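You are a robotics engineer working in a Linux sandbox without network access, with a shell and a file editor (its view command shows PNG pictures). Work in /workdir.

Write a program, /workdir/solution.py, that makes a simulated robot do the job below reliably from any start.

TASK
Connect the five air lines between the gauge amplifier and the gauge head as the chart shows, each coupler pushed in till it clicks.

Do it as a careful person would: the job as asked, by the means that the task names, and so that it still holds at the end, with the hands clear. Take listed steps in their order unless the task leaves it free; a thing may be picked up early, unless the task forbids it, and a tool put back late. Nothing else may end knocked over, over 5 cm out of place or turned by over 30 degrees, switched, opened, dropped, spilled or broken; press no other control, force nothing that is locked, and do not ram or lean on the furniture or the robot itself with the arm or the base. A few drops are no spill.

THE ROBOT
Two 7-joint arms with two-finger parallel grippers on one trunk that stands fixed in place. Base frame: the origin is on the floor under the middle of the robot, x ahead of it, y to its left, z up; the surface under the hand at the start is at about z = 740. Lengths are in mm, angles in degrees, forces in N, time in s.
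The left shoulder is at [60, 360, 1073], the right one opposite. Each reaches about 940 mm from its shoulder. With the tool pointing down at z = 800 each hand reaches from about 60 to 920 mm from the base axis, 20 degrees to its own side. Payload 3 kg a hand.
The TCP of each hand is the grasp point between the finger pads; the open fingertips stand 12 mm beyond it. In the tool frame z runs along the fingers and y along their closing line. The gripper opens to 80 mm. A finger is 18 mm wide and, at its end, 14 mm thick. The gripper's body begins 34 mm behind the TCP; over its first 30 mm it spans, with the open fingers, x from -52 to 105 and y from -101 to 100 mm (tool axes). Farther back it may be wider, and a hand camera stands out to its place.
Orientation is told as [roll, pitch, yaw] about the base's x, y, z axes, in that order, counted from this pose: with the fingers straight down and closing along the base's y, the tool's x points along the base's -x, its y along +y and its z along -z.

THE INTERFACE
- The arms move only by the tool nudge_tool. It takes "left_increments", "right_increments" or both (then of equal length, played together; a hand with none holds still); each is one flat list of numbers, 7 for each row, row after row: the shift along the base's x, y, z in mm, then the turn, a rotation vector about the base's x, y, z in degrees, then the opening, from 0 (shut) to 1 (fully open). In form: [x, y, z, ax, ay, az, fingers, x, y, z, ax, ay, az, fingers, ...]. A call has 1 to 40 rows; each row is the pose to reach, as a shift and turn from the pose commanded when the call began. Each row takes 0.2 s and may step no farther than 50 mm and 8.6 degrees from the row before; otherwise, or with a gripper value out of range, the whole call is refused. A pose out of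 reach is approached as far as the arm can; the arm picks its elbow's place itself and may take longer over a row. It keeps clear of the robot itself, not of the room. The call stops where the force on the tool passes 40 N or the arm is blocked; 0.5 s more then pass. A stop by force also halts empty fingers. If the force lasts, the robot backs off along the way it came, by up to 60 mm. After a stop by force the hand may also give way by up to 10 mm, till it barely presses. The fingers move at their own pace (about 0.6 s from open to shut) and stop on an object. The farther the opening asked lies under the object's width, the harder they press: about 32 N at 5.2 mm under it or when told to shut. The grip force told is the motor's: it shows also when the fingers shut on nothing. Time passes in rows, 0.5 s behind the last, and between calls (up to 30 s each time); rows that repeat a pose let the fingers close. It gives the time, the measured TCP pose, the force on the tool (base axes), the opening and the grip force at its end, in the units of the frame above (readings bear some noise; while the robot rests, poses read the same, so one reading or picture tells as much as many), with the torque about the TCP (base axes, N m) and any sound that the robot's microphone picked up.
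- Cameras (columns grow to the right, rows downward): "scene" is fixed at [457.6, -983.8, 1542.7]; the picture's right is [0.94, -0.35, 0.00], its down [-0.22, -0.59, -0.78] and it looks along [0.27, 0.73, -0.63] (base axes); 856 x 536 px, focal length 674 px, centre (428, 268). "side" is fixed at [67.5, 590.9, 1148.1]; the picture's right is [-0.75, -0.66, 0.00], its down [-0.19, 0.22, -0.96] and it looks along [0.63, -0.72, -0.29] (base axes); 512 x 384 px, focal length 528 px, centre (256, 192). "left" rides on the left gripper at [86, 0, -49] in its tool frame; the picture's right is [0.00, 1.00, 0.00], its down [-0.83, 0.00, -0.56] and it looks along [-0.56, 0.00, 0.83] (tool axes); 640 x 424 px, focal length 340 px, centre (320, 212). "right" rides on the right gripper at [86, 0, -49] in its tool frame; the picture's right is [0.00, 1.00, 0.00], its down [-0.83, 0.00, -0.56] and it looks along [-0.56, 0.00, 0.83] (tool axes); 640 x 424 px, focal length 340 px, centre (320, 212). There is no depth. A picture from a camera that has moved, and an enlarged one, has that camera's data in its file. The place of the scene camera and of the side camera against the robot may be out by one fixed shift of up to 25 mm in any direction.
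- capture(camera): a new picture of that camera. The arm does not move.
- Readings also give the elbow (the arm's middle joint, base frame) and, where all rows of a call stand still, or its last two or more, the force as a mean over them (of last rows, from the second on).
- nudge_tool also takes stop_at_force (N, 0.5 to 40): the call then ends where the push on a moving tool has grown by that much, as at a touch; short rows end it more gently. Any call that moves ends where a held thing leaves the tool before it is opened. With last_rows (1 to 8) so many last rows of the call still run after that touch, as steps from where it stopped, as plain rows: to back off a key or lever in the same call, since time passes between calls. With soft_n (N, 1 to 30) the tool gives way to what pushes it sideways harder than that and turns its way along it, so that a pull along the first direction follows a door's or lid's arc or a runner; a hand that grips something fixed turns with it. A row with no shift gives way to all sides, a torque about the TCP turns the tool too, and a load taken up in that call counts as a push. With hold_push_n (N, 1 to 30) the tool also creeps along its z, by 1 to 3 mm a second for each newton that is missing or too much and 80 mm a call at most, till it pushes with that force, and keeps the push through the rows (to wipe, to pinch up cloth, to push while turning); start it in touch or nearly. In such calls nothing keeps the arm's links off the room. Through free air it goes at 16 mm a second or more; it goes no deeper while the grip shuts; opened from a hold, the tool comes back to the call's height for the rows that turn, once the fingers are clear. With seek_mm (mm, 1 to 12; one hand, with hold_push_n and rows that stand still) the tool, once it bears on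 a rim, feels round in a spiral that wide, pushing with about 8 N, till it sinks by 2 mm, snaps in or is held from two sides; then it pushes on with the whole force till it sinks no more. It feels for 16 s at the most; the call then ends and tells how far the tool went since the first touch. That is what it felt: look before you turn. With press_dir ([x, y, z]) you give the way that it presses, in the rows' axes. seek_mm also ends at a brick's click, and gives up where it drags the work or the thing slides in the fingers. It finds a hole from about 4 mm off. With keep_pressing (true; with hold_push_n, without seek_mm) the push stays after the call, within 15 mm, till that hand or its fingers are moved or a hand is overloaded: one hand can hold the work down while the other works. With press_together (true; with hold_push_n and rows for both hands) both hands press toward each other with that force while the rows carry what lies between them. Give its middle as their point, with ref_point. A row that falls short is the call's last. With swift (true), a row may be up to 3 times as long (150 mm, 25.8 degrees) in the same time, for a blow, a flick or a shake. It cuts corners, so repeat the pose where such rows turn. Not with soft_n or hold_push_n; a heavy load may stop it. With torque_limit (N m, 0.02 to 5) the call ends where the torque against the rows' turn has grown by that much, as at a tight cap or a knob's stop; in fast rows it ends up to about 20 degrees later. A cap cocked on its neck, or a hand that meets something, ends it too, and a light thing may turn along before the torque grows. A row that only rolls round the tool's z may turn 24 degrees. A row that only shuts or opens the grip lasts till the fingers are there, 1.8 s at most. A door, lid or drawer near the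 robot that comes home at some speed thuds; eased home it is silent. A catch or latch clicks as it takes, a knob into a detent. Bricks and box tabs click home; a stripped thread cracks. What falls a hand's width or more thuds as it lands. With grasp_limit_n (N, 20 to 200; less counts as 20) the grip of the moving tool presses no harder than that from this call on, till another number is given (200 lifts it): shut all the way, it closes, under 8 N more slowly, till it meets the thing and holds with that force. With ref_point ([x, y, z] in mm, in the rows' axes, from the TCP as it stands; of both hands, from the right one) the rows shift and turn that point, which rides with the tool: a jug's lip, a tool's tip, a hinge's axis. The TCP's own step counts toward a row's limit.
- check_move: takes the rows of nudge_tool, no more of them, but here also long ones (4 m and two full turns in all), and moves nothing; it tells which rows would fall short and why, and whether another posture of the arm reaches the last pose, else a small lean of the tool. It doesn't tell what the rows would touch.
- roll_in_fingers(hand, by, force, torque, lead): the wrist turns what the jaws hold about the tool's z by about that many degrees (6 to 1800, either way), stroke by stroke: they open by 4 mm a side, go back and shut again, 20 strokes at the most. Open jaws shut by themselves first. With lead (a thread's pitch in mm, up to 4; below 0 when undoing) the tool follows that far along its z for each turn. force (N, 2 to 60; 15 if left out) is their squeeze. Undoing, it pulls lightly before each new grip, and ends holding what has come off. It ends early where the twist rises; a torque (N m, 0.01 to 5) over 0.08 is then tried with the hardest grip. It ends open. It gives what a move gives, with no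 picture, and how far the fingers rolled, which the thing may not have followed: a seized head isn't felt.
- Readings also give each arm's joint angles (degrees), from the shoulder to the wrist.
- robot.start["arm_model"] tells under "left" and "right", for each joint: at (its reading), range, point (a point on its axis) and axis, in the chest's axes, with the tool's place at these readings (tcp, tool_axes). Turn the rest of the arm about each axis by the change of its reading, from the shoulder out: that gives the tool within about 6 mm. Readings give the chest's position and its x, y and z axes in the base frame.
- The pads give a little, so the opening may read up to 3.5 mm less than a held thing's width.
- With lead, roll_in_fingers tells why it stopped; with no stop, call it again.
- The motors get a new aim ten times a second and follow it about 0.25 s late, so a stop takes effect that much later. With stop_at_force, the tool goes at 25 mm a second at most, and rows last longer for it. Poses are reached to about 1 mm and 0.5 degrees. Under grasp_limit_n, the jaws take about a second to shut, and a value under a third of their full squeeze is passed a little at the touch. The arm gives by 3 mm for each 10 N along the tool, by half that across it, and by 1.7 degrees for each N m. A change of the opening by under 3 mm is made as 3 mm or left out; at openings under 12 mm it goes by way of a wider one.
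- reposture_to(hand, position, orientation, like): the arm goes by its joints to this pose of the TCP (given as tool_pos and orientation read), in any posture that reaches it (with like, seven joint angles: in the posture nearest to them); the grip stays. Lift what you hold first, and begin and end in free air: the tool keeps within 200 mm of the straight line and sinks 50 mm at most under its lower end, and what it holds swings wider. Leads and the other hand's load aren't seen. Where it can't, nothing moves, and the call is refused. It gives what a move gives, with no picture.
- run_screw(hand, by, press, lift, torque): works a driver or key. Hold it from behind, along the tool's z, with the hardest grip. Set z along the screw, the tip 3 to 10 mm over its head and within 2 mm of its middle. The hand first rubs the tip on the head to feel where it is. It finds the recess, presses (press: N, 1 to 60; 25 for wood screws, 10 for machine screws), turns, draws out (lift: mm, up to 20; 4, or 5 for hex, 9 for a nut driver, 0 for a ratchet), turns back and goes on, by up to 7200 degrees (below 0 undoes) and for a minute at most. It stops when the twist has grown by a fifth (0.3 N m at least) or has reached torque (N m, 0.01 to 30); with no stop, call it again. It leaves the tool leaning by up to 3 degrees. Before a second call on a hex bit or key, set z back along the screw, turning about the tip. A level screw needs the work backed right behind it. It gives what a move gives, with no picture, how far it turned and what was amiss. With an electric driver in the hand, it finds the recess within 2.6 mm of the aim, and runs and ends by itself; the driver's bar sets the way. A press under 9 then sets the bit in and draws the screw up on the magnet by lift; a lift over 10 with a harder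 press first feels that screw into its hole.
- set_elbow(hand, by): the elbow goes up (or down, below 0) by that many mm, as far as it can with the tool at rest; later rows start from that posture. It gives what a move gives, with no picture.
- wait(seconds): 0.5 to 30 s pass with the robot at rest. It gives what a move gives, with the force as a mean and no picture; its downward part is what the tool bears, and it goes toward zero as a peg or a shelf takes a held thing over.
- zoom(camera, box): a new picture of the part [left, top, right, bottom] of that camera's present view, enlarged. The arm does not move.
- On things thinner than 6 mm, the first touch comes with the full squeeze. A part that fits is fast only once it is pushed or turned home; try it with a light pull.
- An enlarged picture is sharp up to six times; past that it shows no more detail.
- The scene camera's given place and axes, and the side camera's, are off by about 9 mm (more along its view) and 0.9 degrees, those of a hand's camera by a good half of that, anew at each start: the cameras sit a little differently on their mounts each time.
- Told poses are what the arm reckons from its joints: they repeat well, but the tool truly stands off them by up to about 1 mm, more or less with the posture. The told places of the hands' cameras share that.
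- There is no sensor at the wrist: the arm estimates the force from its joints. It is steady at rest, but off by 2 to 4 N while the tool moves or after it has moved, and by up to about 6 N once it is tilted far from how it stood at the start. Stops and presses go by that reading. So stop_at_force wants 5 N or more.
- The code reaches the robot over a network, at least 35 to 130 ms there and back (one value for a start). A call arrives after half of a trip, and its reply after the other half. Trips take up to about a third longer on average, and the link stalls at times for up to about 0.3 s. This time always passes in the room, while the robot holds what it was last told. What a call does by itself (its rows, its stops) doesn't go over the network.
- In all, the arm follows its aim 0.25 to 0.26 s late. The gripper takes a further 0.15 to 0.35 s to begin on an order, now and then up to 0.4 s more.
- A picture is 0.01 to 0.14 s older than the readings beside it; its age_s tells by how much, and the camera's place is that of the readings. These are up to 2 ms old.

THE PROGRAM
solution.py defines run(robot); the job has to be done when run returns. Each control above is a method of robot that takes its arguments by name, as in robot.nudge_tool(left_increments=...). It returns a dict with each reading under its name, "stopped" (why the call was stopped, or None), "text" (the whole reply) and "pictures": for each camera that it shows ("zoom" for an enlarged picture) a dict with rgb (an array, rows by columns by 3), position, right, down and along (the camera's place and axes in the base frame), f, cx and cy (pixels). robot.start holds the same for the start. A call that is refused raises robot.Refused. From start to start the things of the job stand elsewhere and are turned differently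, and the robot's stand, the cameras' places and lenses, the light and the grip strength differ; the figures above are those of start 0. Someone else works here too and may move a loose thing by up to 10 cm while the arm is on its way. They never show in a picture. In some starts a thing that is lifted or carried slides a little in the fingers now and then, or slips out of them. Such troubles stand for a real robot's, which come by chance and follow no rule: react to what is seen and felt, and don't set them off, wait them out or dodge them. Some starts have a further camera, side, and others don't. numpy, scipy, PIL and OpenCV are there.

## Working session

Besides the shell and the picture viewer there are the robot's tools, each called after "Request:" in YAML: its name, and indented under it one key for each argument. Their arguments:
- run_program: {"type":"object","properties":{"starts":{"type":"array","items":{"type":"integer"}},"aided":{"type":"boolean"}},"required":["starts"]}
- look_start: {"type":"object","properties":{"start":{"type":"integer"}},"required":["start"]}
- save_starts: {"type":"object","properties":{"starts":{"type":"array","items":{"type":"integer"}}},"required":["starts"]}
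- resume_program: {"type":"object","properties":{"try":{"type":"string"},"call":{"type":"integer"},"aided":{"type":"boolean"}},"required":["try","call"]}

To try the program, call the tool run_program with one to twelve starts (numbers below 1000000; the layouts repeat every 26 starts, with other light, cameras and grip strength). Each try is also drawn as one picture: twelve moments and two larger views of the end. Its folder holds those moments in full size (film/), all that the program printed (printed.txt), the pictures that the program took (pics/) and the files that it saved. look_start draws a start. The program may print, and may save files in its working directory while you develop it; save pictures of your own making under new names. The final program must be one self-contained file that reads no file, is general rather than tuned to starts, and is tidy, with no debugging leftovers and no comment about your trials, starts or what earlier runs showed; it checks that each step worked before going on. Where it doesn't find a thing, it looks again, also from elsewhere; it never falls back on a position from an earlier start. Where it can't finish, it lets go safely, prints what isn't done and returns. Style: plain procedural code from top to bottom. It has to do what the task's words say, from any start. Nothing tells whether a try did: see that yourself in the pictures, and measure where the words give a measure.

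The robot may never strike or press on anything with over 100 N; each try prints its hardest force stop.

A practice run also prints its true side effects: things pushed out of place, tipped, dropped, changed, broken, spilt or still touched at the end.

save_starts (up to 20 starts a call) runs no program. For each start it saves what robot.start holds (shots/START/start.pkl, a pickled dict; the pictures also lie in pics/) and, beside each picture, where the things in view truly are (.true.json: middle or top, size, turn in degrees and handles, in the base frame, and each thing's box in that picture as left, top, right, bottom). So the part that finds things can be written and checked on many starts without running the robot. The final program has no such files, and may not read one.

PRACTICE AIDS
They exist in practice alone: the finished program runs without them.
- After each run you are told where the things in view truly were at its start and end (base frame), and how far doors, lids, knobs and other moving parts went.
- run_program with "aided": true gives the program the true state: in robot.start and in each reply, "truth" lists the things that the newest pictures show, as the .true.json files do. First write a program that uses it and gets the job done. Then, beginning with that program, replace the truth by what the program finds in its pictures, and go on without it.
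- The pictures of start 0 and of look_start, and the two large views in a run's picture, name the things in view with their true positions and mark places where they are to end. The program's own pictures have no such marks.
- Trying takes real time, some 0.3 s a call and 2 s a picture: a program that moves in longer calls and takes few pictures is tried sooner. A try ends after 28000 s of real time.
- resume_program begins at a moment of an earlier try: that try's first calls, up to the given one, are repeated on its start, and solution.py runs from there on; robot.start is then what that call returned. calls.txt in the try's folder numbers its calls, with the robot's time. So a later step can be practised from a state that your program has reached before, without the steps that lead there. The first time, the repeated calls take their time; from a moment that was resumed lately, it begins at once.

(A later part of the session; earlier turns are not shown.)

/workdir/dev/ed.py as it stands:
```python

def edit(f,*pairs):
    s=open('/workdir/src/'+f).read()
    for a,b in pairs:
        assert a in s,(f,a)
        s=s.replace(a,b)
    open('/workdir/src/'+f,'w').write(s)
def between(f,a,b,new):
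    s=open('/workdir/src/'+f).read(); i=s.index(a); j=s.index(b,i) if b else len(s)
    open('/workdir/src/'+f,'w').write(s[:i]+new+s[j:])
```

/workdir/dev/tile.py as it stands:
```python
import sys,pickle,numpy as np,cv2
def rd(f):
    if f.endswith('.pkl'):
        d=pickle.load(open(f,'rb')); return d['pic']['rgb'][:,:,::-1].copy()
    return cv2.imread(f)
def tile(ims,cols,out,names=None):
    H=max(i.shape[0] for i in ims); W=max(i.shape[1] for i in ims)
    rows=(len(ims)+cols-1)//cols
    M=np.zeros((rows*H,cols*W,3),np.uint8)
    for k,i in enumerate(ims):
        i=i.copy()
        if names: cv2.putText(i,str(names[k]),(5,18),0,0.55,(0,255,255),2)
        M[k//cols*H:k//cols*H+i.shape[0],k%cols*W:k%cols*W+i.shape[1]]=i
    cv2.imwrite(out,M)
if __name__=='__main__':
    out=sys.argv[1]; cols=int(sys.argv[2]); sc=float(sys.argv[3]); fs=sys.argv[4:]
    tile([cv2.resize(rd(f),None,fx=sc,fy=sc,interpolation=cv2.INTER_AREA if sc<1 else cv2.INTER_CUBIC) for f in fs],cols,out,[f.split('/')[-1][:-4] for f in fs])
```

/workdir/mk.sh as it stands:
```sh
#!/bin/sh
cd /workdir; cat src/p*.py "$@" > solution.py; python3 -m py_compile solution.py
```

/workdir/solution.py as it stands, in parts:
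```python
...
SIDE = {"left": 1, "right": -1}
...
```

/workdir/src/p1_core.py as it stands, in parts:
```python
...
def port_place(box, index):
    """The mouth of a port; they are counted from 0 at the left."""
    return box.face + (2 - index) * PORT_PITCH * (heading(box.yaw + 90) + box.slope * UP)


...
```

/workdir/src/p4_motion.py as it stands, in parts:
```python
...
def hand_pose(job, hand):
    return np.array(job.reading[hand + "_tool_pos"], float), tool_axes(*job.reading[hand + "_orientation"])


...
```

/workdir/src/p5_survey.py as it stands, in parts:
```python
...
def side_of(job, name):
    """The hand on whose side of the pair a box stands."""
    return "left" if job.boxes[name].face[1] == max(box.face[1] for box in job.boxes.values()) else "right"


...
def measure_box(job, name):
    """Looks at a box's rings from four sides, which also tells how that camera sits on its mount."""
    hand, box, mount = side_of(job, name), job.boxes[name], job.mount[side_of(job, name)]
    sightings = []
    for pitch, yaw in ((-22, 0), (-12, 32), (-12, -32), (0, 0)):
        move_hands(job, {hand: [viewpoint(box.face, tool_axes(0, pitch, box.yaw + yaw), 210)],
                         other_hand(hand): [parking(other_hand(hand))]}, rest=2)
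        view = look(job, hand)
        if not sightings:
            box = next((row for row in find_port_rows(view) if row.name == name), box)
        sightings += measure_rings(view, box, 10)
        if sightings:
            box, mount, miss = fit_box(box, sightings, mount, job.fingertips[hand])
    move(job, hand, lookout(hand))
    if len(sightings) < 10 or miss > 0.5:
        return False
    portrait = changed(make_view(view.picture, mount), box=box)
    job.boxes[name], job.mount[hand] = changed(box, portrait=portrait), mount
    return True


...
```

```bash
cd /workdir; cat src/p7_plug.py src/p8_main.py; cat dev/env.py
```

```text
# ---------------------------------------------------------------- plugging in

def plugging_posture(job, colour, name):
    """The hand for a port, its pitch, its roll about the port's axis and how far it can twist from there."""
    seat, solids, own = seated_coupler(job, colour, name), solid_blocks(job), side_of(job, name)

    def fits(posture):
        for roll in posture.roll + posture.twist * np.array([-1, 0, 1]):
            rolled = seat.axes @ turn([roll, 0, 0])
            tcp, tool = seat.centre + rolled @ [SLEEVE_GRIP + 2, 0, 6.5], rolled @ tool_axes(pitch=posture.pitch)
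            if not in_reach(posture.hand, tcp, tool) or clearance(tcp + hand_points(16) @ tool.T, solids) < 2.5:
                return False
        return True

    postures = [Record(hand=hand, pitch=pitch, roll=roll, twist=twist) for hand, pitch, roll, twist
                in product(HANDS, (-8, -15, -21), range(-20, 21, 4), (12, 9, 6, 3))]
    postures.sort(key=lambda one: 20 * (one.hand != own) + (one.pitch + 8) ** 2 / 8 + abs(one.roll) / 2 - 4 * one.twist)
    return next(filter(fits, postures), None)


def check_grip(job, grasp, view):
    """The grasp as an enlarged picture shows it now; None if the coupler sits badly in the fingers."""
    if not 12.3 < job.reading[grasp.hand + "_width"] < 14.8:
        return None
    place, axes = hand_pose(job, grasp.hand)
    guess = held_coupler(job, grasp)
    ahead = unit(guess.axes[:, 0] - (guess.axes[:, 0] @ axes[:, 1]) * axes[:, 1])
    guess = changed(guess, centre=guess.centre - ((guess.centre - place) @ axes[:, 1]) * axes[:, 1],
                    axes=np.stack([ahead, axes[:, 1], np.cross(ahead, axes[:, 1])], 1))
    closer = look_closer(job, grasp.hand, view, guess.centre - 8 * ahead, 16)
    coupler = fit_coupler(guess, [closer], [1.5, 0.7, 2.5, 5, 0.5], in_hand=True)
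    along, _, below = (place - coupler.centre) @ coupler.axes
    pitch = np.degrees(np.arcsin(coupler.axes[:, 0] @ axes[:, 2]))
    if not (-16.5 < along < -8 and 0 < below < 10.5 and 0 < pitch < 28):
        return None
    return changed(grasp, coupler=coupler, pose=(place, axes))


def sight_port(job, view, colour, name):
    """Brings the box's pose up to date from a picture taken over the port. False if it doesn't show."""
    box, index = job.boxes[name], job.chart.ports[colour][name]
    now = follow_box(view, box, max(index - 1, 0), min(index + 1, 4))
    if not now:
        return False
    if np.linalg.norm(port_place(now, index) - port_place(box, index)) > 6:
        box = job.boxes[name] = now
    for _, _, pixel in measure_rings(view, box, 8, [index]):
        ray = np.append(pixel - view.middle, view.focal) @ view.axes
        port = port_place(box, index)
        job.boxes[name] = changed(box, face=box.face + view.eye + ray * (port[2] - view.eye[2]) / ray[2] - port)
        return True
    return False


def depth_of(job, grasp, name):
    """How far the held coupler's middle is from being seated."""
    seat = seated_coupler(job, grasp.coupler.colour, name)
    return (seat.centre - held_coupler(job, grasp).centre) @ seat.axes[:, 0]


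def enter_port(job, grasp, name, posture):
    """Feeds the nipple into the port, trying around the aim where it meets the rim."""
    hand, seat = grasp.hand, seated_coupler(job, grasp.coupler.colour, name)

    def pose(*offset):
        return carried(grasp, grasp.coupler, seat.centre + seat.axes @ offset, seat.axes @ turn([posture.roll, 0, 0]))

    path = [pose(-26, 0, 30), pose(-20, 0, 0)]
    for aside, up in ((0, 0), (0, 3), (0, -3), (3.5, 0), (-3.5, 0)):
        move(job, hand, *path, pose(-18, aside, up), step=20, rest=2)
        if not holding(job, grasp):
            return False
        free = hand_force(job, hand)
        for short in (10.5, 7.5, 4.5):
            move(job, hand, pose(-short, aside, up), step=3)
            if (free - hand_force(job, hand)) @ seat.axes[:, 0] > 9:
                break
        if depth_of(job, grasp, name) < 10.5:
            return True
        path = [pose(-18, aside, up)]
    return False


def push_home(job, grasp, name, posture, snaps):
    """Presses the coupler in, turning it a little to and fro, till it clicks."""
    hand, ahead = grasp.hand, heading(job.boxes[name].yaw)
    angles = posture.twist * np.array([0.5, 1, 0.5, 0, -0.5, -1, -0.5, 0, 0])
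    for push in (12, 12, 12, 12, 13, 14, 14, 15, 16, 16, 17, 17):
        clicked = job.snaps > snaps
        offset = held_coupler(job, grasp).centre - hand_pose(job, hand)[0]
        done = play(job, {hand: [np.r_[0, 0, 0, angle * ahead] for angle in angles]}, hold_push_n=push,
                    press_dir=ahead.tolist(), ref_point=(offset - (offset @ ahead) * ahead).tolist())
        if depth_of(job, grasp, name) < -8 or clicked or not done or not holding(job, grasp):
            break
    return job.snaps > snaps


def plug_in(job, grasp, name, posture):
    """Carries the held coupler to its port and pushes it home. True once it has clicked."""
    hand, colour = grasp.hand, grasp.coupler.colour
    index = job.chart.ports[colour][name]
    place, axes = hand_pose(job, hand)
    path = [(place + 20 * UP - 5 * grasp.coupler.axes[:, 0], axes)]
    for aside in np.array([24, -24, 42]) * (1 if index > 2 else -1):
        seat = seated_coupler(job, colour, name)
        over = carried(grasp, grasp.coupler, seat.centre + seat.axes @ [-26, aside, 105], seat.axes)
        if not move(job, hand, *path, over, step=25, rest=2) or not holding(job, grasp):
            return False
        path = []
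        view = look(job, hand)
        if sight_port(job, view, colour, name):
            break
    else:
        return False
    grasp = check_grip(job, grasp, view)
    if not grasp:
        return False
    snaps = job.snaps
    if enter_port(job, grasp, name, posture) and push_home(job, grasp, name, posture, snaps):
        return True
    place, axes = hand_pose(job, hand)
    move(job, hand, (place - 25 * seat.axes[:, 0], axes), (place + seat.axes @ [-35, 0, 40], axes), step=6)
    return False


# ---------------------------------------------------------------- the job

class Unfinished(Exception):
    """The job cannot go on."""


def box_beside(job, coupler):
    """The box that a coupler lies beside, so that its hose runs under that box or round its corner."""
    for box in job.boxes.values():
        behind, aside, _ = (coupler.centre - box.face) @ frame(box.yaw)
        outward = np.sign(aside) * coupler.axes[:, 0] @ heading(box.yaw + 90)
        if behind > 0 and np.sign(aside) == SIDE[side_of(job, box.name)] and outward > 0.5:
            return box
    return None


def haul_out(job, coupler, box):
    """Draws a line out from under a box by pulling its end toward the robot."""
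    hand = side_of(job, box.name)
    grasp = plan_grasp(job, coupler, job.hoses, [hand], flips=(1,))
    grasp = grasp and pick_up(job, coupler, grasp, flips=(1,))
    if not grasp:
        return
    coupler = grasp.coupler
    level = changed(coupler, axes=frame(bearing(coupler.axes[:, 0])))
    corner = box.face + SIDE[hand] * BOX_WIDTH / 2 * heading(box.yaw + 90)
    span = np.linalg.norm((coupler.centre - corner)[:2])
    start = bearing(coupler.centre - corner)
    end = box.yaw + SIDE[hand] * 165

    def pose(distance, yaw):
        return carried(grasp, level, corner + distance * heading(yaw) + 8 * UP, frame(yaw))

    move(job, hand, (grasp.pose[0] + 25 * UP - 8 * level.axes[:, 0], grasp.pose[1]), step=10)
    move(job, hand, *[pose(span - 10, yaw) for yaw in np.linspace(start, end, 6)[1:]], step=15)
    for distance in np.arange(span + 10, corner[0] - 440, 15):
        move(job, hand, pose(distance, end), step=5, rest=2)
        if not holding(job, grasp):
            break
    lay_down(job, grasp, Record(hand=hand, pitch=-8))


def open_ends(job):
    """The loose couplers, each with the box that it is to go to, in the order in which they are best done."""
    ends = []
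    for colour in COLOURS:
        names = sorted((name for name in job.boxes if (colour, name) not in job.plugged),
                       key=lambda name: job.boxes[name].face[1])
        loose = sorted((one for one in job.couplers if one.colour == colour), key=lambda one: one.centre[1])
        if len(loose) > len(names):
            loose = sorted(loose, key=lambda one: -one.likeness)[:len(names)]
        if len(loose) < len(names):
            names = [names[int(one.axes[1, 0] > 0)] for one in loose]
        for coupler, name in zip(loose, names):
            begun = any(colour == done for done, _ in job.plugged)
            nearness = max(one.centre[0] for one in loose) + 0.1 * coupler.centre[0]
            ends.append((job.failures[colour, name] * 300 - 400 * begun - nearness, coupler, name))
    return [end[1:] for end in sorted(ends, key=lambda end: end[0])]


def work_on(job, coupler, name):
    """Plugs a coupler in, or else moves it to where it can be taken properly. False if that went amiss."""
    posture = plugging_posture(job, coupler.colour, name)
    grasp = posture and plan_grasp(job, coupler, job.hoses, [posture.hand, other_hand(posture.hand)], posture)
    grasp = grasp and pick_up(job, coupler, grasp, posture=posture)
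    if not grasp:
        return False
    if grasp.proper and plug_in(job, grasp, name, posture):
        job.plugged.append((coupler.colour, name))
        let_go(job, grasp.hand, 24)
        return True
    lay_down(job, grasp, posture)
    return not grasp.proper


def connect_lines(job):
    for _ in range(40):
        survey(job)
        if len(job.plugged) == 10:
            return
        trapped = [(one, box_beside(job, one)) for one in job.couplers if box_beside(job, one)]
        ends = open_ends(job)
        if trapped:
            haul_out(job, *trapped[0])
            survey(job)
            measure_box(job, trapped[0][1].name)
        elif ends:
            coupler, name = ends[0]
            job.failures[coupler.colour, name] += not work_on(job, coupler, name)
        else:
            return


def run(robot):
    job = Record(robot=robot, reading=robot.start, opening={hand: 80 for hand in HANDS}, snaps=0,
                 mount={hand: np.zeros(6) for hand in HANDS}, plugged=[], failures=Counter())
    measure_boxes(job)
    job.chart = find_chart(job)
    connect_lines(job)
import sys,pickle,glob,os,time
sys.path.insert(0,'/workdir/dev')
for f in sorted(glob.glob('/workdir/src/p*.py')): exec(compile(open(f).read(),f,'exec'))
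from tile import tile
np.set_printoptions(precision=1,suppress=True,linewidth=220)
def ld(f):
    d=pickle.load(open(f,'rb')); h='left' if os.path.basename(f).lstrip('0123456789_')[0]=='l' else 'right'
    d['view']=make_view(d['pic'],d['mount'][h] if 'mount' in d else np.zeros(6)); return d
S19=[0,2,4,5,7,13,15,18,19,25]
```

View /workdir/start0/pics/000_scene.png

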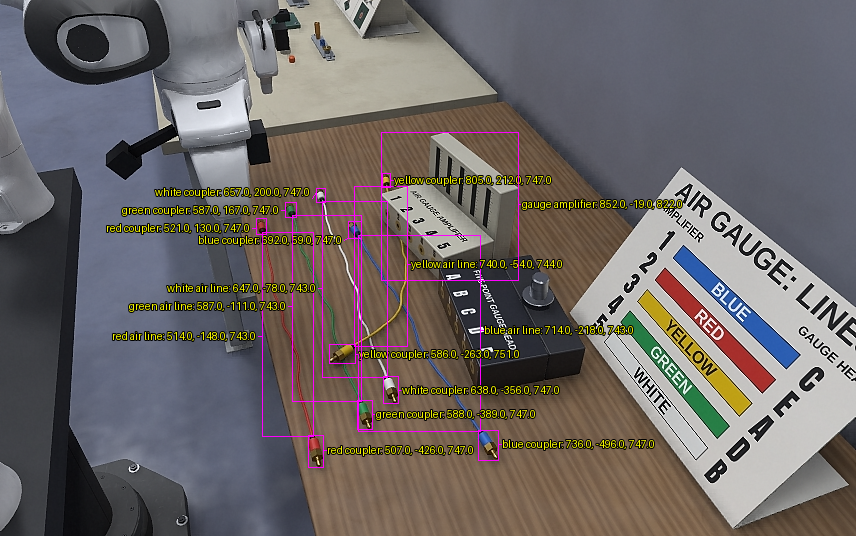

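```bash
cd /workdir; nproc; free -g | head -2; cat > /tmp/e.py <<'EOF'
exec(open('/workdir/dev/ed.py').read())
edit('p7_plug.py',
("""    if np.linalg.norm(port_place(now, index) - port_place(box, index)) > 6:
""","""    if np.linalg.norm(port_place(now, index) - port_place(box, index)) > 3 or abs(now.yaw - box.yaw) > 1.4:
"""),
("""    index = job.chart.ports[colour][name]
    place, axes = hand_pose(job, hand)
    path =""","""    place, axes = hand_pose(job, hand)
    path ="""),
("np.array([24, -24, 42]) * (1 if index > 2 else -1)","np.array([-24, 24, -42]) * SIDE[side_of(job, name)]"))
edit('p5_survey.py',("""    sightings = []
    for pitch""","""    sightings, miss = [], np.inf
    for pitch"""))
EOF
python3 /tmp/e.py; ./mk.sh dev/trace.py
```

```text
2
               total        used        free      shared  buff/cache   available
Mem:               3           0           3           0           0           3
```

Request:
run_program:
  starts: [23,1,15,0]
  aided: true

```text
start 23: the program ran to its end; ended at 495 s after 289 calls; force stops 0; side effects: none; picture: runs/022_start23/film.png
truly, at the start (base frame, mm): blue air line middle [619.0, 26.0, 743.0]; blue coupler middle [633.0, 302.0, 747.0], turned 177.0 degrees; blue coupler middle [607.0, -249.0, 747.0], turned -178.0 degrees; red air line middle [615.0, -146.0, 744.0]; red coupler middle [603.0, 129.0, 747.0], turned 169.0 degrees; red coupler middle [636.0, -422.0, 747.0], turned -177.0 degrees; yellow air line middle [719.0, 77.0, 743.0]; yellow coupler middle [740.0, 353.0, 747.0], turned 179.0 degrees; yellow coupler middle [635.0, -181.0, 750.0], turned 146.0 degrees; green air line middle [530.0, -24.0, 743.0]; green coupler middle [554.0, 253.0, 747.0],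 turned 175.0 degrees; green coupler middle [507.0, -301.0, 747.0], turned 175.0 degrees; white air line middle [722.0, -166.0, 743.0]; white coupler middle [698.0, 111.0, 747.0], turned -175.0 degrees; white coupler middle [748.0, -443.0, 747.0], turned -175.0 degrees; gauge head middle [841.0, -173.0, 795.0], turned -89.0 degrees
truly, at the end (base frame, mm): blue air line middle [639.0, -11.0, 754.0]; blue coupler middle [777.0, 162.0, 768.0], turned 103.0 degrees; blue coupler middle [743.0, -175.0, 768.0], turned -89.0 degrees; red air line middle [656.0, -78.0, 752.0]; red coupler middle [786.0, 119.0, 767.0], turned 103.0 degrees; red coupler middle [745.0, -263.0, 768.0], turned -89.0 degrees; yellow air line middle [688.0, -12.0, 754.0]; yellow coupler middle [796.0, 76.0, 768.0], turned 103.0 degrees; yellow coupler middle [741.0, -87.0, 768.0], turned -89.0 degrees; green air line middle [641.0, -85.0, 752.0]; green coupler middle [806.0, 33.0, 768.0], turned 102.0 degrees; green coupler middle [744.0, -219.0, 767.0], turned -88.0 degrees; white air line middle [655.0, -83.0, 752.0]; white coupler middle [815.0, -10.0, 768.0], turned -78.0 degrees; white coupler middle [742.0, -131.0, 768.0], turned -88.0 degrees
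plugged 10 failures {} real 926

start 1: the program ran to its end; ended at 2246 s after 1331 calls; force stops 0; side effects: none; picture: runs/022_start1/film.png
truly, at the start (base frame, mm): blue air line middle [552.0, 86.0, 743.0]; blue coupler middle [550.0, 364.0, 747.0], turned -180.0 degrees; blue coupler middle [554.0, -192.0, 748.0], turned -178.0 degrees; red air line middle [477.0, 66.0, 743.0]; red coupler middle [475.0, 344.0, 747.0], turned -179.0 degrees; red coupler middle [479.0, -212.0, 747.0], turned -179.0 degrees; yellow air line middle [630.0, 92.0, 744.0]; yellow coupler middle [621.0, 369.0, 747.0], turned -178.0 degrees; yellow coupler middle [644.0, -183.0, 747.0], turned 179.0 degrees; green air line middle [626.0, 105.0, 743.0]; green coupler middle [667.0, 377.0, 747.0], turned 173.0 degrees; green coupler middle [600.0, -161.0, 747.0], turned -165.0 degrees; white air line middle [560.0, -59.0, 743.0]; white coupler middle [595.0, 217.0, 747.0], turned 173.0 degrees; white coupler middle [527.0, -335.0, 747.0], turned 173.0 degrees; gauge head middle [798.0, -148.0, 795.0], turned -97.0 degrees
truly, at the end (base frame, mm): blue air line middle [551.0, 86.0, 743.0]; blue coupler middle [550.0, 364.0, 747.0], turned -180.0 degrees; blue coupler middle [554.0, -192.0, 748.0], turned -178.0 degrees; red air line middle [477.0, 66.0, 743.0]; red coupler middle [475.0, 344.0, 747.0], turned -179.0 degrees; red coupler middle [479.0, -212.0, 747.0], turned -179.0 degrees; yellow air line middle [631.0, 141.0, 749.0]; yellow coupler middle [705.0, 392.0, 747.0], turned 168.0 degrees; yellow coupler middle [712.0, -48.0, 768.0], turned -97.0 degrees; green air line middle [631.0, 192.0, 743.0]; green coupler middle [622.0, 466.0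, 748.0], turned 178.0 degrees; green coupler middle [597.0, -81.0, 748.0], turned 176.0 degrees; white air line middle [560.0, -59.0, 743.0]; white coupler middle [595.0, 217.0, 748.0], turned 172.0 degrees; white coupler middle [527.0, -335.0, 747.0], turned 173.0 degrees
plugged 1 failures {} real 3344

start 15: the program ran to its end; ended at 2384 s after 1487 calls; force stops 0; side effects: none; picture: runs/022_start15/film.png
truly, at the start (base frame, mm): blue air line middle [622.0, 70.0, 743.0]; blue coupler middle [620.0, 348.0, 747.0], turned -180.0 degrees; blue coupler middle [636.0, -207.0, 747.0], turned -172.0 degrees; red air line middle [514.0, 70.0, 743.0]; red coupler middle [543.0, 347.0, 747.0], turned 173.0 degrees; red coupler middle [485.0, -206.0, 747.0], turned 174.0 degrees; yellow air line middle [737.0, 94.0, 743.0]; yellow coupler middle [802.0, 365.0, 747.0], turned 165.0 degrees; yellow coupler middle [675.0, -177.0, 747.0], turned 169.0 degrees; green air line middle [578.0, -72.0, 743.0]; green coupler middle [513.0, 196.0, 749.0], turned -176.0 degrees; green coupler middle [642.0, -341.0, 747.0], turned -171.0 degrees; white air line middle [597.0, -58.0, 745.0]; white coupler middle [601.0, 215.0, 747.0], turned -170.0 degrees; white coupler middle [560.0, -330.0, 747.0], turned 175.0 degrees; gauge head middle [825.0, -135.0, 795.0], turned -90.0 degrees
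truly, at the end (base frame, mm): blue air line middle [622.0, 70.0, 743.0]; blue coupler middle [620.0, 348.0, 747.0], turned -180.0 degrees; blue coupler middle [636.0, -207.0, 747.0], turned -172.0 degrees; red air line middle [514.0, 70.0, 743.0]; red coupler middle [543.0, 347.0, 747.0], turned 173.0 degrees; red coupler middle [485.0, -206.0, 747.0], turned 174.0 degrees; yellow air line middle [686.0, 136.0, 743.0]; yellow coupler middle [715.0, 403.0, 747.0], turned 172.0 degrees; yellow coupler middle [650.0, -130.0, 748.0], turned -173.0 degrees; green air line middle [578.0, -72.0, 743.0]; green coupler middle [513.0, 196.0, 749.0], turned -176.0 degrees; green coupler middle [642.0, -341.0, 747.0], turned -171.0 degrees; white air line middle [597.0, -58.0, 745.0]; white coupler middle [601.0, 215.0, 748.0], turned -171.0 degrees; white coupler middle [560.0, -330.0, 747.0], turned 175.0 degrees
plugged 0 failures {} real 2838

start 0: the program ran to its end; ended at 815 s after 501 calls; force stops 2, the hardest at 44 N; side effects: none; picture: runs/022_start0/film.png
truly, at the start (base frame, mm): blue air line middle [714.0, -218.0, 743.0]; blue coupler middle [692.0, 59.0, 747.0], turned -175.0 degrees; blue coupler middle [736.0, -496.0, 747.0], turned -176.0 degrees; red air line middle [514.0, -148.0, 743.0]; red coupler middle [521.0, 130.0, 747.0], turned 178.0 degrees; red coupler middle [507.0, -426.0, 747.0], turned 178.0 degrees; yellow air line middle [740.0, -54.0, 744.0]; yellow coupler middle [805.0, 212.0, 747.0], turned 168.0 degrees; yellow coupler middle [586.0, -263.0, 751.0], turned 118.0 degrees; green air line middle [587.0, -111.0, 743.0]; green coupler middle [587.0, 167.0, 747.0], turned -180.0 degrees; green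 coupler middle [588.0, -389.0, 747.0], turned -180.0 degrees; white air line middle [647.0, -78.0, 743.0]; white coupler middle [657.0, 200.0, 747.0], turned 178.0 degrees; white coupler middle [638.0, -356.0, 747.0], turned 178.0 degrees; gauge amplifier middle [852.0, -19.0, 822.0], turned -79.0 degrees
truly, at the end (base frame, mm): blue air line middle [617.0, -102.0, 749.0]; blue coupler middle [732.0, 108.0, 748.0], turned 135.0 degrees; blue coupler middle [730.0, -264.0, 768.0], turned -94.0 degrees; red air line middle [605.0, -154.0, 755.0]; red coupler middle [715.0, 10.0, 769.0], turned 99.0 degrees; red coupler middle [723.0, -351.0, 768.0], turned -97.0 degrees; yellow air line middle [607.0, -122.0, 754.0]; yellow coupler middle [722.0, -33.0, 768.0], turned 98.0 degrees; yellow coupler middle [736.0, -176.0, 768.0], turned -95.0 degrees; green air line middle [598.0, -158.0, 753.0]; green coupler middle [727.0, -76.0, 769.0], turned 97.0 degrees; green coupler middle [726.0, -307.0, 768.0], turned -95.0 degrees; white air line middle [608.0, -134.0, 755.0]; white coupler middle [733.0, -119.0, 768.0], turned 95.0 degrees; white coupler middle [733.0, -220.0, 768.0], turned -94.0 degrees
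plugged 9 failures {'ba': 22, 'ga': 2} real 1388
```

```bash
cd /workdir; cut -c1-200 runs/022_start1/log.txt | head -90
```

```text
  19.6 box amplifier True [727.2 108.9 767.6] 16.3 -0.2
  33.1 box gauge head True [ 713.8 -136.3  768.8] -7.0 -0.0
  37.0 chart [('b', 0, 2), ('r', 1, 4), ('y', 2, 0), ('g', 3, 3), ('w', 4, 1)]
  40.0 SURVEY #1 call 30 0 in; b(548,363,89|1.0) b(552,-191,-90|0.8) g(599,-164,-75|1.1) g(664,374,82|0.9) r(474,342,89|1.0) r(480,-211,-90|0.8) w(593,215,82|1.0) w(527,-334,-97|0.9) y(642,-185,-90|1.
  40.0   plan left sleeve rpy [  0.   0. -97.] z 754.0 open 26 cost 20 
  45.4   fit #2 1 green [666.2 375.3 747.4] d [-0.7  0.7 -0.1] c 0.73 err [-1.8  0.5  0.4] yaw -0 tilt 0/0
  45.4   plan left sleeve rpy [  0.   0. -97.] z 753.9 open 26 cost 20 
  47.8   fit #3 2 green [666.3 375.3 747.2] d [ 0.  -0.1 -0.2] c 0.71 err [-1.8  0.5  0.2] yaw -0 tilt 1/0
  47.8   plan left sleeve rpy [ -0.   1. -97.] z 753.6 open 26 cost 20 
  52.9  pick green width 13.8 z 753.3
  77.6  LAID green [711.7 363.1 783.7]
  82.0 SURVEY #4 call 53 0 in; b(548,362,89|0.9) b(552,-191,-90|0.9) g(598,-167,-90|0.9) g(713,374,75|0.8) r(474,342,89|1.0) r(478,-211,-90|0.8) w(593,215,82|1.0) w(526,-335,-97|0.9) y(642,-185,-90|1.
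  96.6 box amplifier True [727.2 108.4 767.4] 16.1 -0.4
  98.8 SURVEY #5 call 65 0 in; b(548,362,89|1.0) b(554,-191,-90|0.8) g(596,-170,-90|0.8) g(711,374,82|0.8) r(474,342,89|0.9) r(480,-211,-90|0.7) w(593,213,82|1.0) w(527,-334,-97|0.9) y(642,-188,-90|1.
  98.8   plan left sleeve rpy [  0.   0. -97.] z 754.0 open 26 cost 20 
 104.2   fit #6 1 green [713.5 375.2 747.5] d [0.9 1.9 0. ] c 0.75 err [-1.1  1.3  0.5] yaw -0 tilt -0/0
 104.2   plan left sleeve rpy [  -0.   -0. -102.] z 754.0 open 26 cost 20 
 106.5   fit #7 2 green [714.1 375.1 747.1] d [-0.  -0.6 -0.4] c 0.71 err [-1.1  0.7  0.1] yaw -2 tilt 0/0
 106.5   plan left sleeve rpy [  -0.    0. -104.] z 753.6 open 26 cost 20 
 111.7  pick green width 13.8 z 753.8
 137.1  LAID green [665.7 424.1 784.8]
 143.7 SURVEY #8 call 89 0 in; b(548,362,89|1.0) b(554,-191,-90|0.8) g(601,-118,-97|1.1) g(665,433,82|0.9) r(474,342,89|0.9) r(480,-211,-90|0.8) w(593,213,82|1.0) w(527,-334,-97|0.9) y(642,-188,-90|1.
 158.1 box amplifier True [727.3 108.6 767.6] 16.2 -0.4
 160.3 SURVEY #9 call 101 0 in; b(550,362,89|1.0) b(552,-191,-90|0.8) g(601,-116,-97|1.1) g(665,436,82|0.9) r(474,342,89|0.9) r(478,-211,-90|0.8) w(593,215,82|0.9) w(526,-335,-97|0.9) y(642,-187,-90|1
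 160.3   plan left sleeve rpy [  0.   0. -97.] z 754.0 open 26 cost 20 
 165.6   fit #10 1 green [665.7 435.9 747.5] d [ 0.   0.9 -0. ] c 0.75 err [-1.3  1.2  0.5] yaw -0 tilt -0/0
 165.6   plan left sleeve rpy [ -0.  -0. -97.] z 754.0 open 26 cost 20 
 167.9   fit #11 2 green [666.1 435.9 747.1] d [ 0.  -0.4 -0.4] c 0.72 err [-1.3  0.7  0.1] yaw -1 tilt 0/0
 167.9   plan left sleeve rpy [ -0.   0. -98.] z 753.5 open 26 cost 20 
 172.9  pick green width 13.8 z 754.2
 191.8  LAID green [712.1 394.4 785. ]
 196.0 SURVEY #12 call 120 0 in; b(548,362,89|1.0) b(552,-191,-90|0.8) g(596,-139,-97|1.0) g(711,404,82|0.8) r(474,342,89|0.9) r(478,-211,-90|0.7) w(593,215,82|1.0) w(527,-334,-97|0.9) y(642,-187,-90|
 210.5 box amplifier True [727.2 108.6 767.4] 16.2 -0.3
 212.7 SURVEY #13 call 132 0 in; b(548,362,89|1.0) b(552,-191,-90|0.8) g(595,-140,-97|1.1) g(709,404,82|0.8) r(474,342,89|0.9) r(478,-211,-90|0.8) w(593,215,82|0.9) w(527,-334,-97|0.9) y(642,-187,-90|
 212.7   plan left sleeve rpy [  0.   0. -97.] z 754.0 open 26 cost 20 
 218.1   fit #14 1 green [713.2 405.8 747.5] d [-0.2 -1.7 -0. ] c 0.74 err [-1.6  1.5  0.5] yaw 0 tilt 0/0
 218.1   plan left sleeve rpy [  -0.    0. -102.] z 754.0 open 26 cost 20 
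 220.5   fit #15 2 green [713.6 405.6 747.1] d [-0.1 -0.5 -0.4] c 0.71 err [-1.7  1.   0.1] yaw -1 tilt 0/0
 220.5   plan left sleeve rpy [  -0.    0. -103.] z 753.6 open 26 cost 20 
 225.8  pick green width 13.8 z 753.4
 247.8  LAID green [653.7 439.5 785. ]
 253.8 SURVEY #16 call 154 0 in; b(548,362,89|1.0) b(554,-191,-90|0.9) g(601,-104,-97|1.1) g(653,449,82|0.9) r(474,342,89|0.9) r(480,-211,-90|0.7) w(593,215,82|0.9) w(527,-334,-97|0.9) y(642,-187,-90|
 268.1 box amplifier True [727.3 108.7 767.3] 16.3 -0.2
 270.3 SURVEY #17 call 166 0 in; b(548,362,89|1.0) b(554,-191,-90|0.9) g(601,-104,-97|1.1) g(650,450,89|0.9) r(472,342,89|0.9) r(480,-211,-90|0.8) w(591,215,82|1.0) w(526,-335,-97|0.9) y(642,-187,-90|
 270.3   plan left sleeve rpy [  0.   0. -90.] z 754.0 open 26 cost 20 
 275.5   fit #18 1 green [653.2 451.  747.5] d [-0.5  1.4 -0. ] c 0.75 err [-1.2  1.7  0.5] yaw 0 tilt -0/0
 275.5   plan left sleeve rpy [ -0.  -0. -95.] z 754.0 open 26 cost 20 
 277.8   fit #19 2 green [653.7 450.9 747. ] d [-0.1 -0.4 -0.5] c 0.72 err [-1.3  1.2  0. ] yaw -1 tilt -0/0
 277.8   plan left sleeve rpy [  0.  -0. -96.] z 753.5 open 26 cost 20 
 282.9  pick green width 13.8 z 753.9
 300.5  LAID green [712.9 424.6 784.9]
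 304.9 SURVEY #20 call 184 0 in; b(548,362,89|1.0) b(552,-191,-90|0.8) g(597,-108,-97|1.1) g(711,434,82|0.8) r(473,342,89|1.0) r(480,-211,-90|0.8) w(591,215,82|0.9) w(526,-335,-97|0.9) y(618,366,89|1.
 319.2 box amplifier True [727.  108.8 767.5] 16.4 -0.1
 321.4 SURVEY #21 call 196 0 in; b(548,364,89|1.0) b(554,-191,-90|0.9) g(597,-107,-97|1.0) g(714,435,75|0.8) r(472,342,89|0.9) r(480,-211,-90|0.8) w(591,216,82|1.0) w(527,-334,-97|0.9) y(642,-185,-90|
 321.4   plan left sleeve rpy [   0.    0. -105.] z 754.0 open 26 cost 20 
 326.7   fit #22 1 green [715.2 436.  747.5] d [ 0.1 -1.7  0. ] c 0.74 err [-1.1  0.6  0.5] yaw 0 tilt 0/0
 326.7   plan left sleeve rpy [  -0.    0. -101.] z 754.0 open 26 cost 20 
 329.0   fit #23 2 green [715.6 435.9 747.1] d [-0.1 -0.4 -0.4] c 0.71 err [-1.2  0.2  0.1] yaw -1 tilt -0/0
 329.0   plan left sleeve rpy [  -0.   -0. -102.] z 753.6 open 26 cost 20 
 334.1  pick green width 13.8 z 753.5
 353.7  LAID green [653.8 439.3 784.2]
 360.2 SURVEY #24 call 216 0 in; b(548,363,89|1.0) b(554,-191,-90|0.8) g(599,-104,-97|1.0) g(650,450,89|0.9) r(472,342,89|0.9) r(480,-211,-90|0.8) w(593,215,82|1.0) w(527,-334,-97|0.8) y(642,-185,-90|
 374.3 box amplifier True [727.2 108.7 767.6] 16.2 -0.5
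 376.5 SURVEY #25 call 228 0 in; b(548,363,89|1.0) b(554,-191,-90|0.9) g(599,-104,-105|1.0) g(653,450,82|0.8) r(474,342,89|1.0) r(480,-211,-90|0.9) w(593,215,82|1.0) w(526,-335,-97|0.9) y(642,-186,-90
 376.5   plan left sleeve rpy [  0.   0. -97.] z 754.0 open 26 cost 20 
 381.6   fit #26 1 green [653.7 450.8 747.5] d [-0.5  0.9 -0. ] c 0.74 err [-1.3  1.1  0.5] yaw -1 tilt -0/0
 381.6   plan left sleeve rpy [ -0.  -0. -96.] z 754.0 open 26 cost 20 
 383.9   fit #27 2 green [654.  450.8 747. ] d [-0.  -0.2 -0.5] c 0.71 err [-1.3  0.9  0. ] yaw -1 tilt -0/0
 383.9   plan left sleeve rpy [ -0.  -0. -96.] z 753.6 open 26 cost 20 
 388.9  pick green width 13.8 z 753.3
 406.7  LAID green [701.8 409.2 783.7]
 411.1 SURVEY #28 call 246 0 in; b(549,362,89|1.0) b(554,-191,-90|0.8) g(593,-124,-97|1.0) g(702,420,75|0.8) r(474,342,89|1.0) r(480,-211,-90|0.8) w(593,215,82|0.9) w(526,-335,-97|0.9) y(642,-187,-90|
 425.6 box amplifier True [727.2 108.6 767.5] 16.2 -0.3
 427.7 SURVEY #29 call 258 0 in; b(548,363,89|1.0) b(554,-191,-90|0.8) g(593,-124,-97|1.1) g(701,419,82|0.8) r(473,342,89|0.9) r(480,-211,-90|0.8) w(591,215,82|1.0) w(527,-334,-97|0.9) y(642,-186,-90|
 427.7   plan left sleeve rpy [  0.   0. -97.] z 754.0 open 26 cost 20 
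 432.9   fit #30 1 green [703.1 420.6 747.5] d [-0.8 -1.4 -0. ] c 0.74 err [-1.7  1.7  0.5] yaw 1 tilt -0/0
 432.9   plan left sleeve rpy [   0.   -0. -100.] z 754.0 open 26 cost 20 
 435.2   fit #31 2 green [703.6 420.6 747.3] d [ 0.1 -0.5 -0.2] c 0.71 err [-1.6  1.1  0.3] yaw -0 tilt 0/0
 435.2   plan left sleeve rpy [   0.    0. -101.] z 753.8 open 26 cost 20 
 440.5  pick green width 13.8 z 754.3
 461.0  LAID green [677.4 364.7 785.2]
 465.2 SURVEY #32 call 278 0 in; b(548,362,89|1.0) b(554,-191,-90|0.8) g(586,-138,-105|1.0) g(675,399,97|0.9) r(474,342,89|0.9) r(480,-211,-90|0.7) w(593,215,82|0.9) w(527,-334,-97|0.9) y(642,-185,-90
 479.6 box amplifier True [727.3 108.4 767.5] 16.1 -0.4
 484.1 SURVEY #33 call 291 0 in; b(549,362,89|1.0) b(554,-191,-90|0.8) g(585,-140,-105|1.0) g(675,397,97|0.9) r(474,342,89|0.9) r(480,-211,-90|0.8) w(593,213,82|1.0) w(527,-334,-97|0.9) y(640,-188,-90
 484.1   plan left sleeve rpy [  0.   0. -82.] z 754.0 open 26 cost 20 
 489.0   fit #34 1 green [677.2 399.8 747.5] d [-0.2  0.8 -0. ] c 0.73 err [-1.1  1.8 -0.5] yaw 1 tilt 0/0
 489.0   plan left sleeve rpy [  0.   0. -87.] z 754.0 open 26 cost 20 
 491.4   fit #35 2 green [677.8 399.9 747.6] d [ 0.  -0.5  0.1] c 0.70 err [-1.1  1.3 -0.4] yaw -1 tilt 1/0
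 491.4   plan left sleeve rpy [ -0.   1. -89.] z 754.0 open 26 cost 20 
 496.4  pick green width 13.9 z 754.0
```

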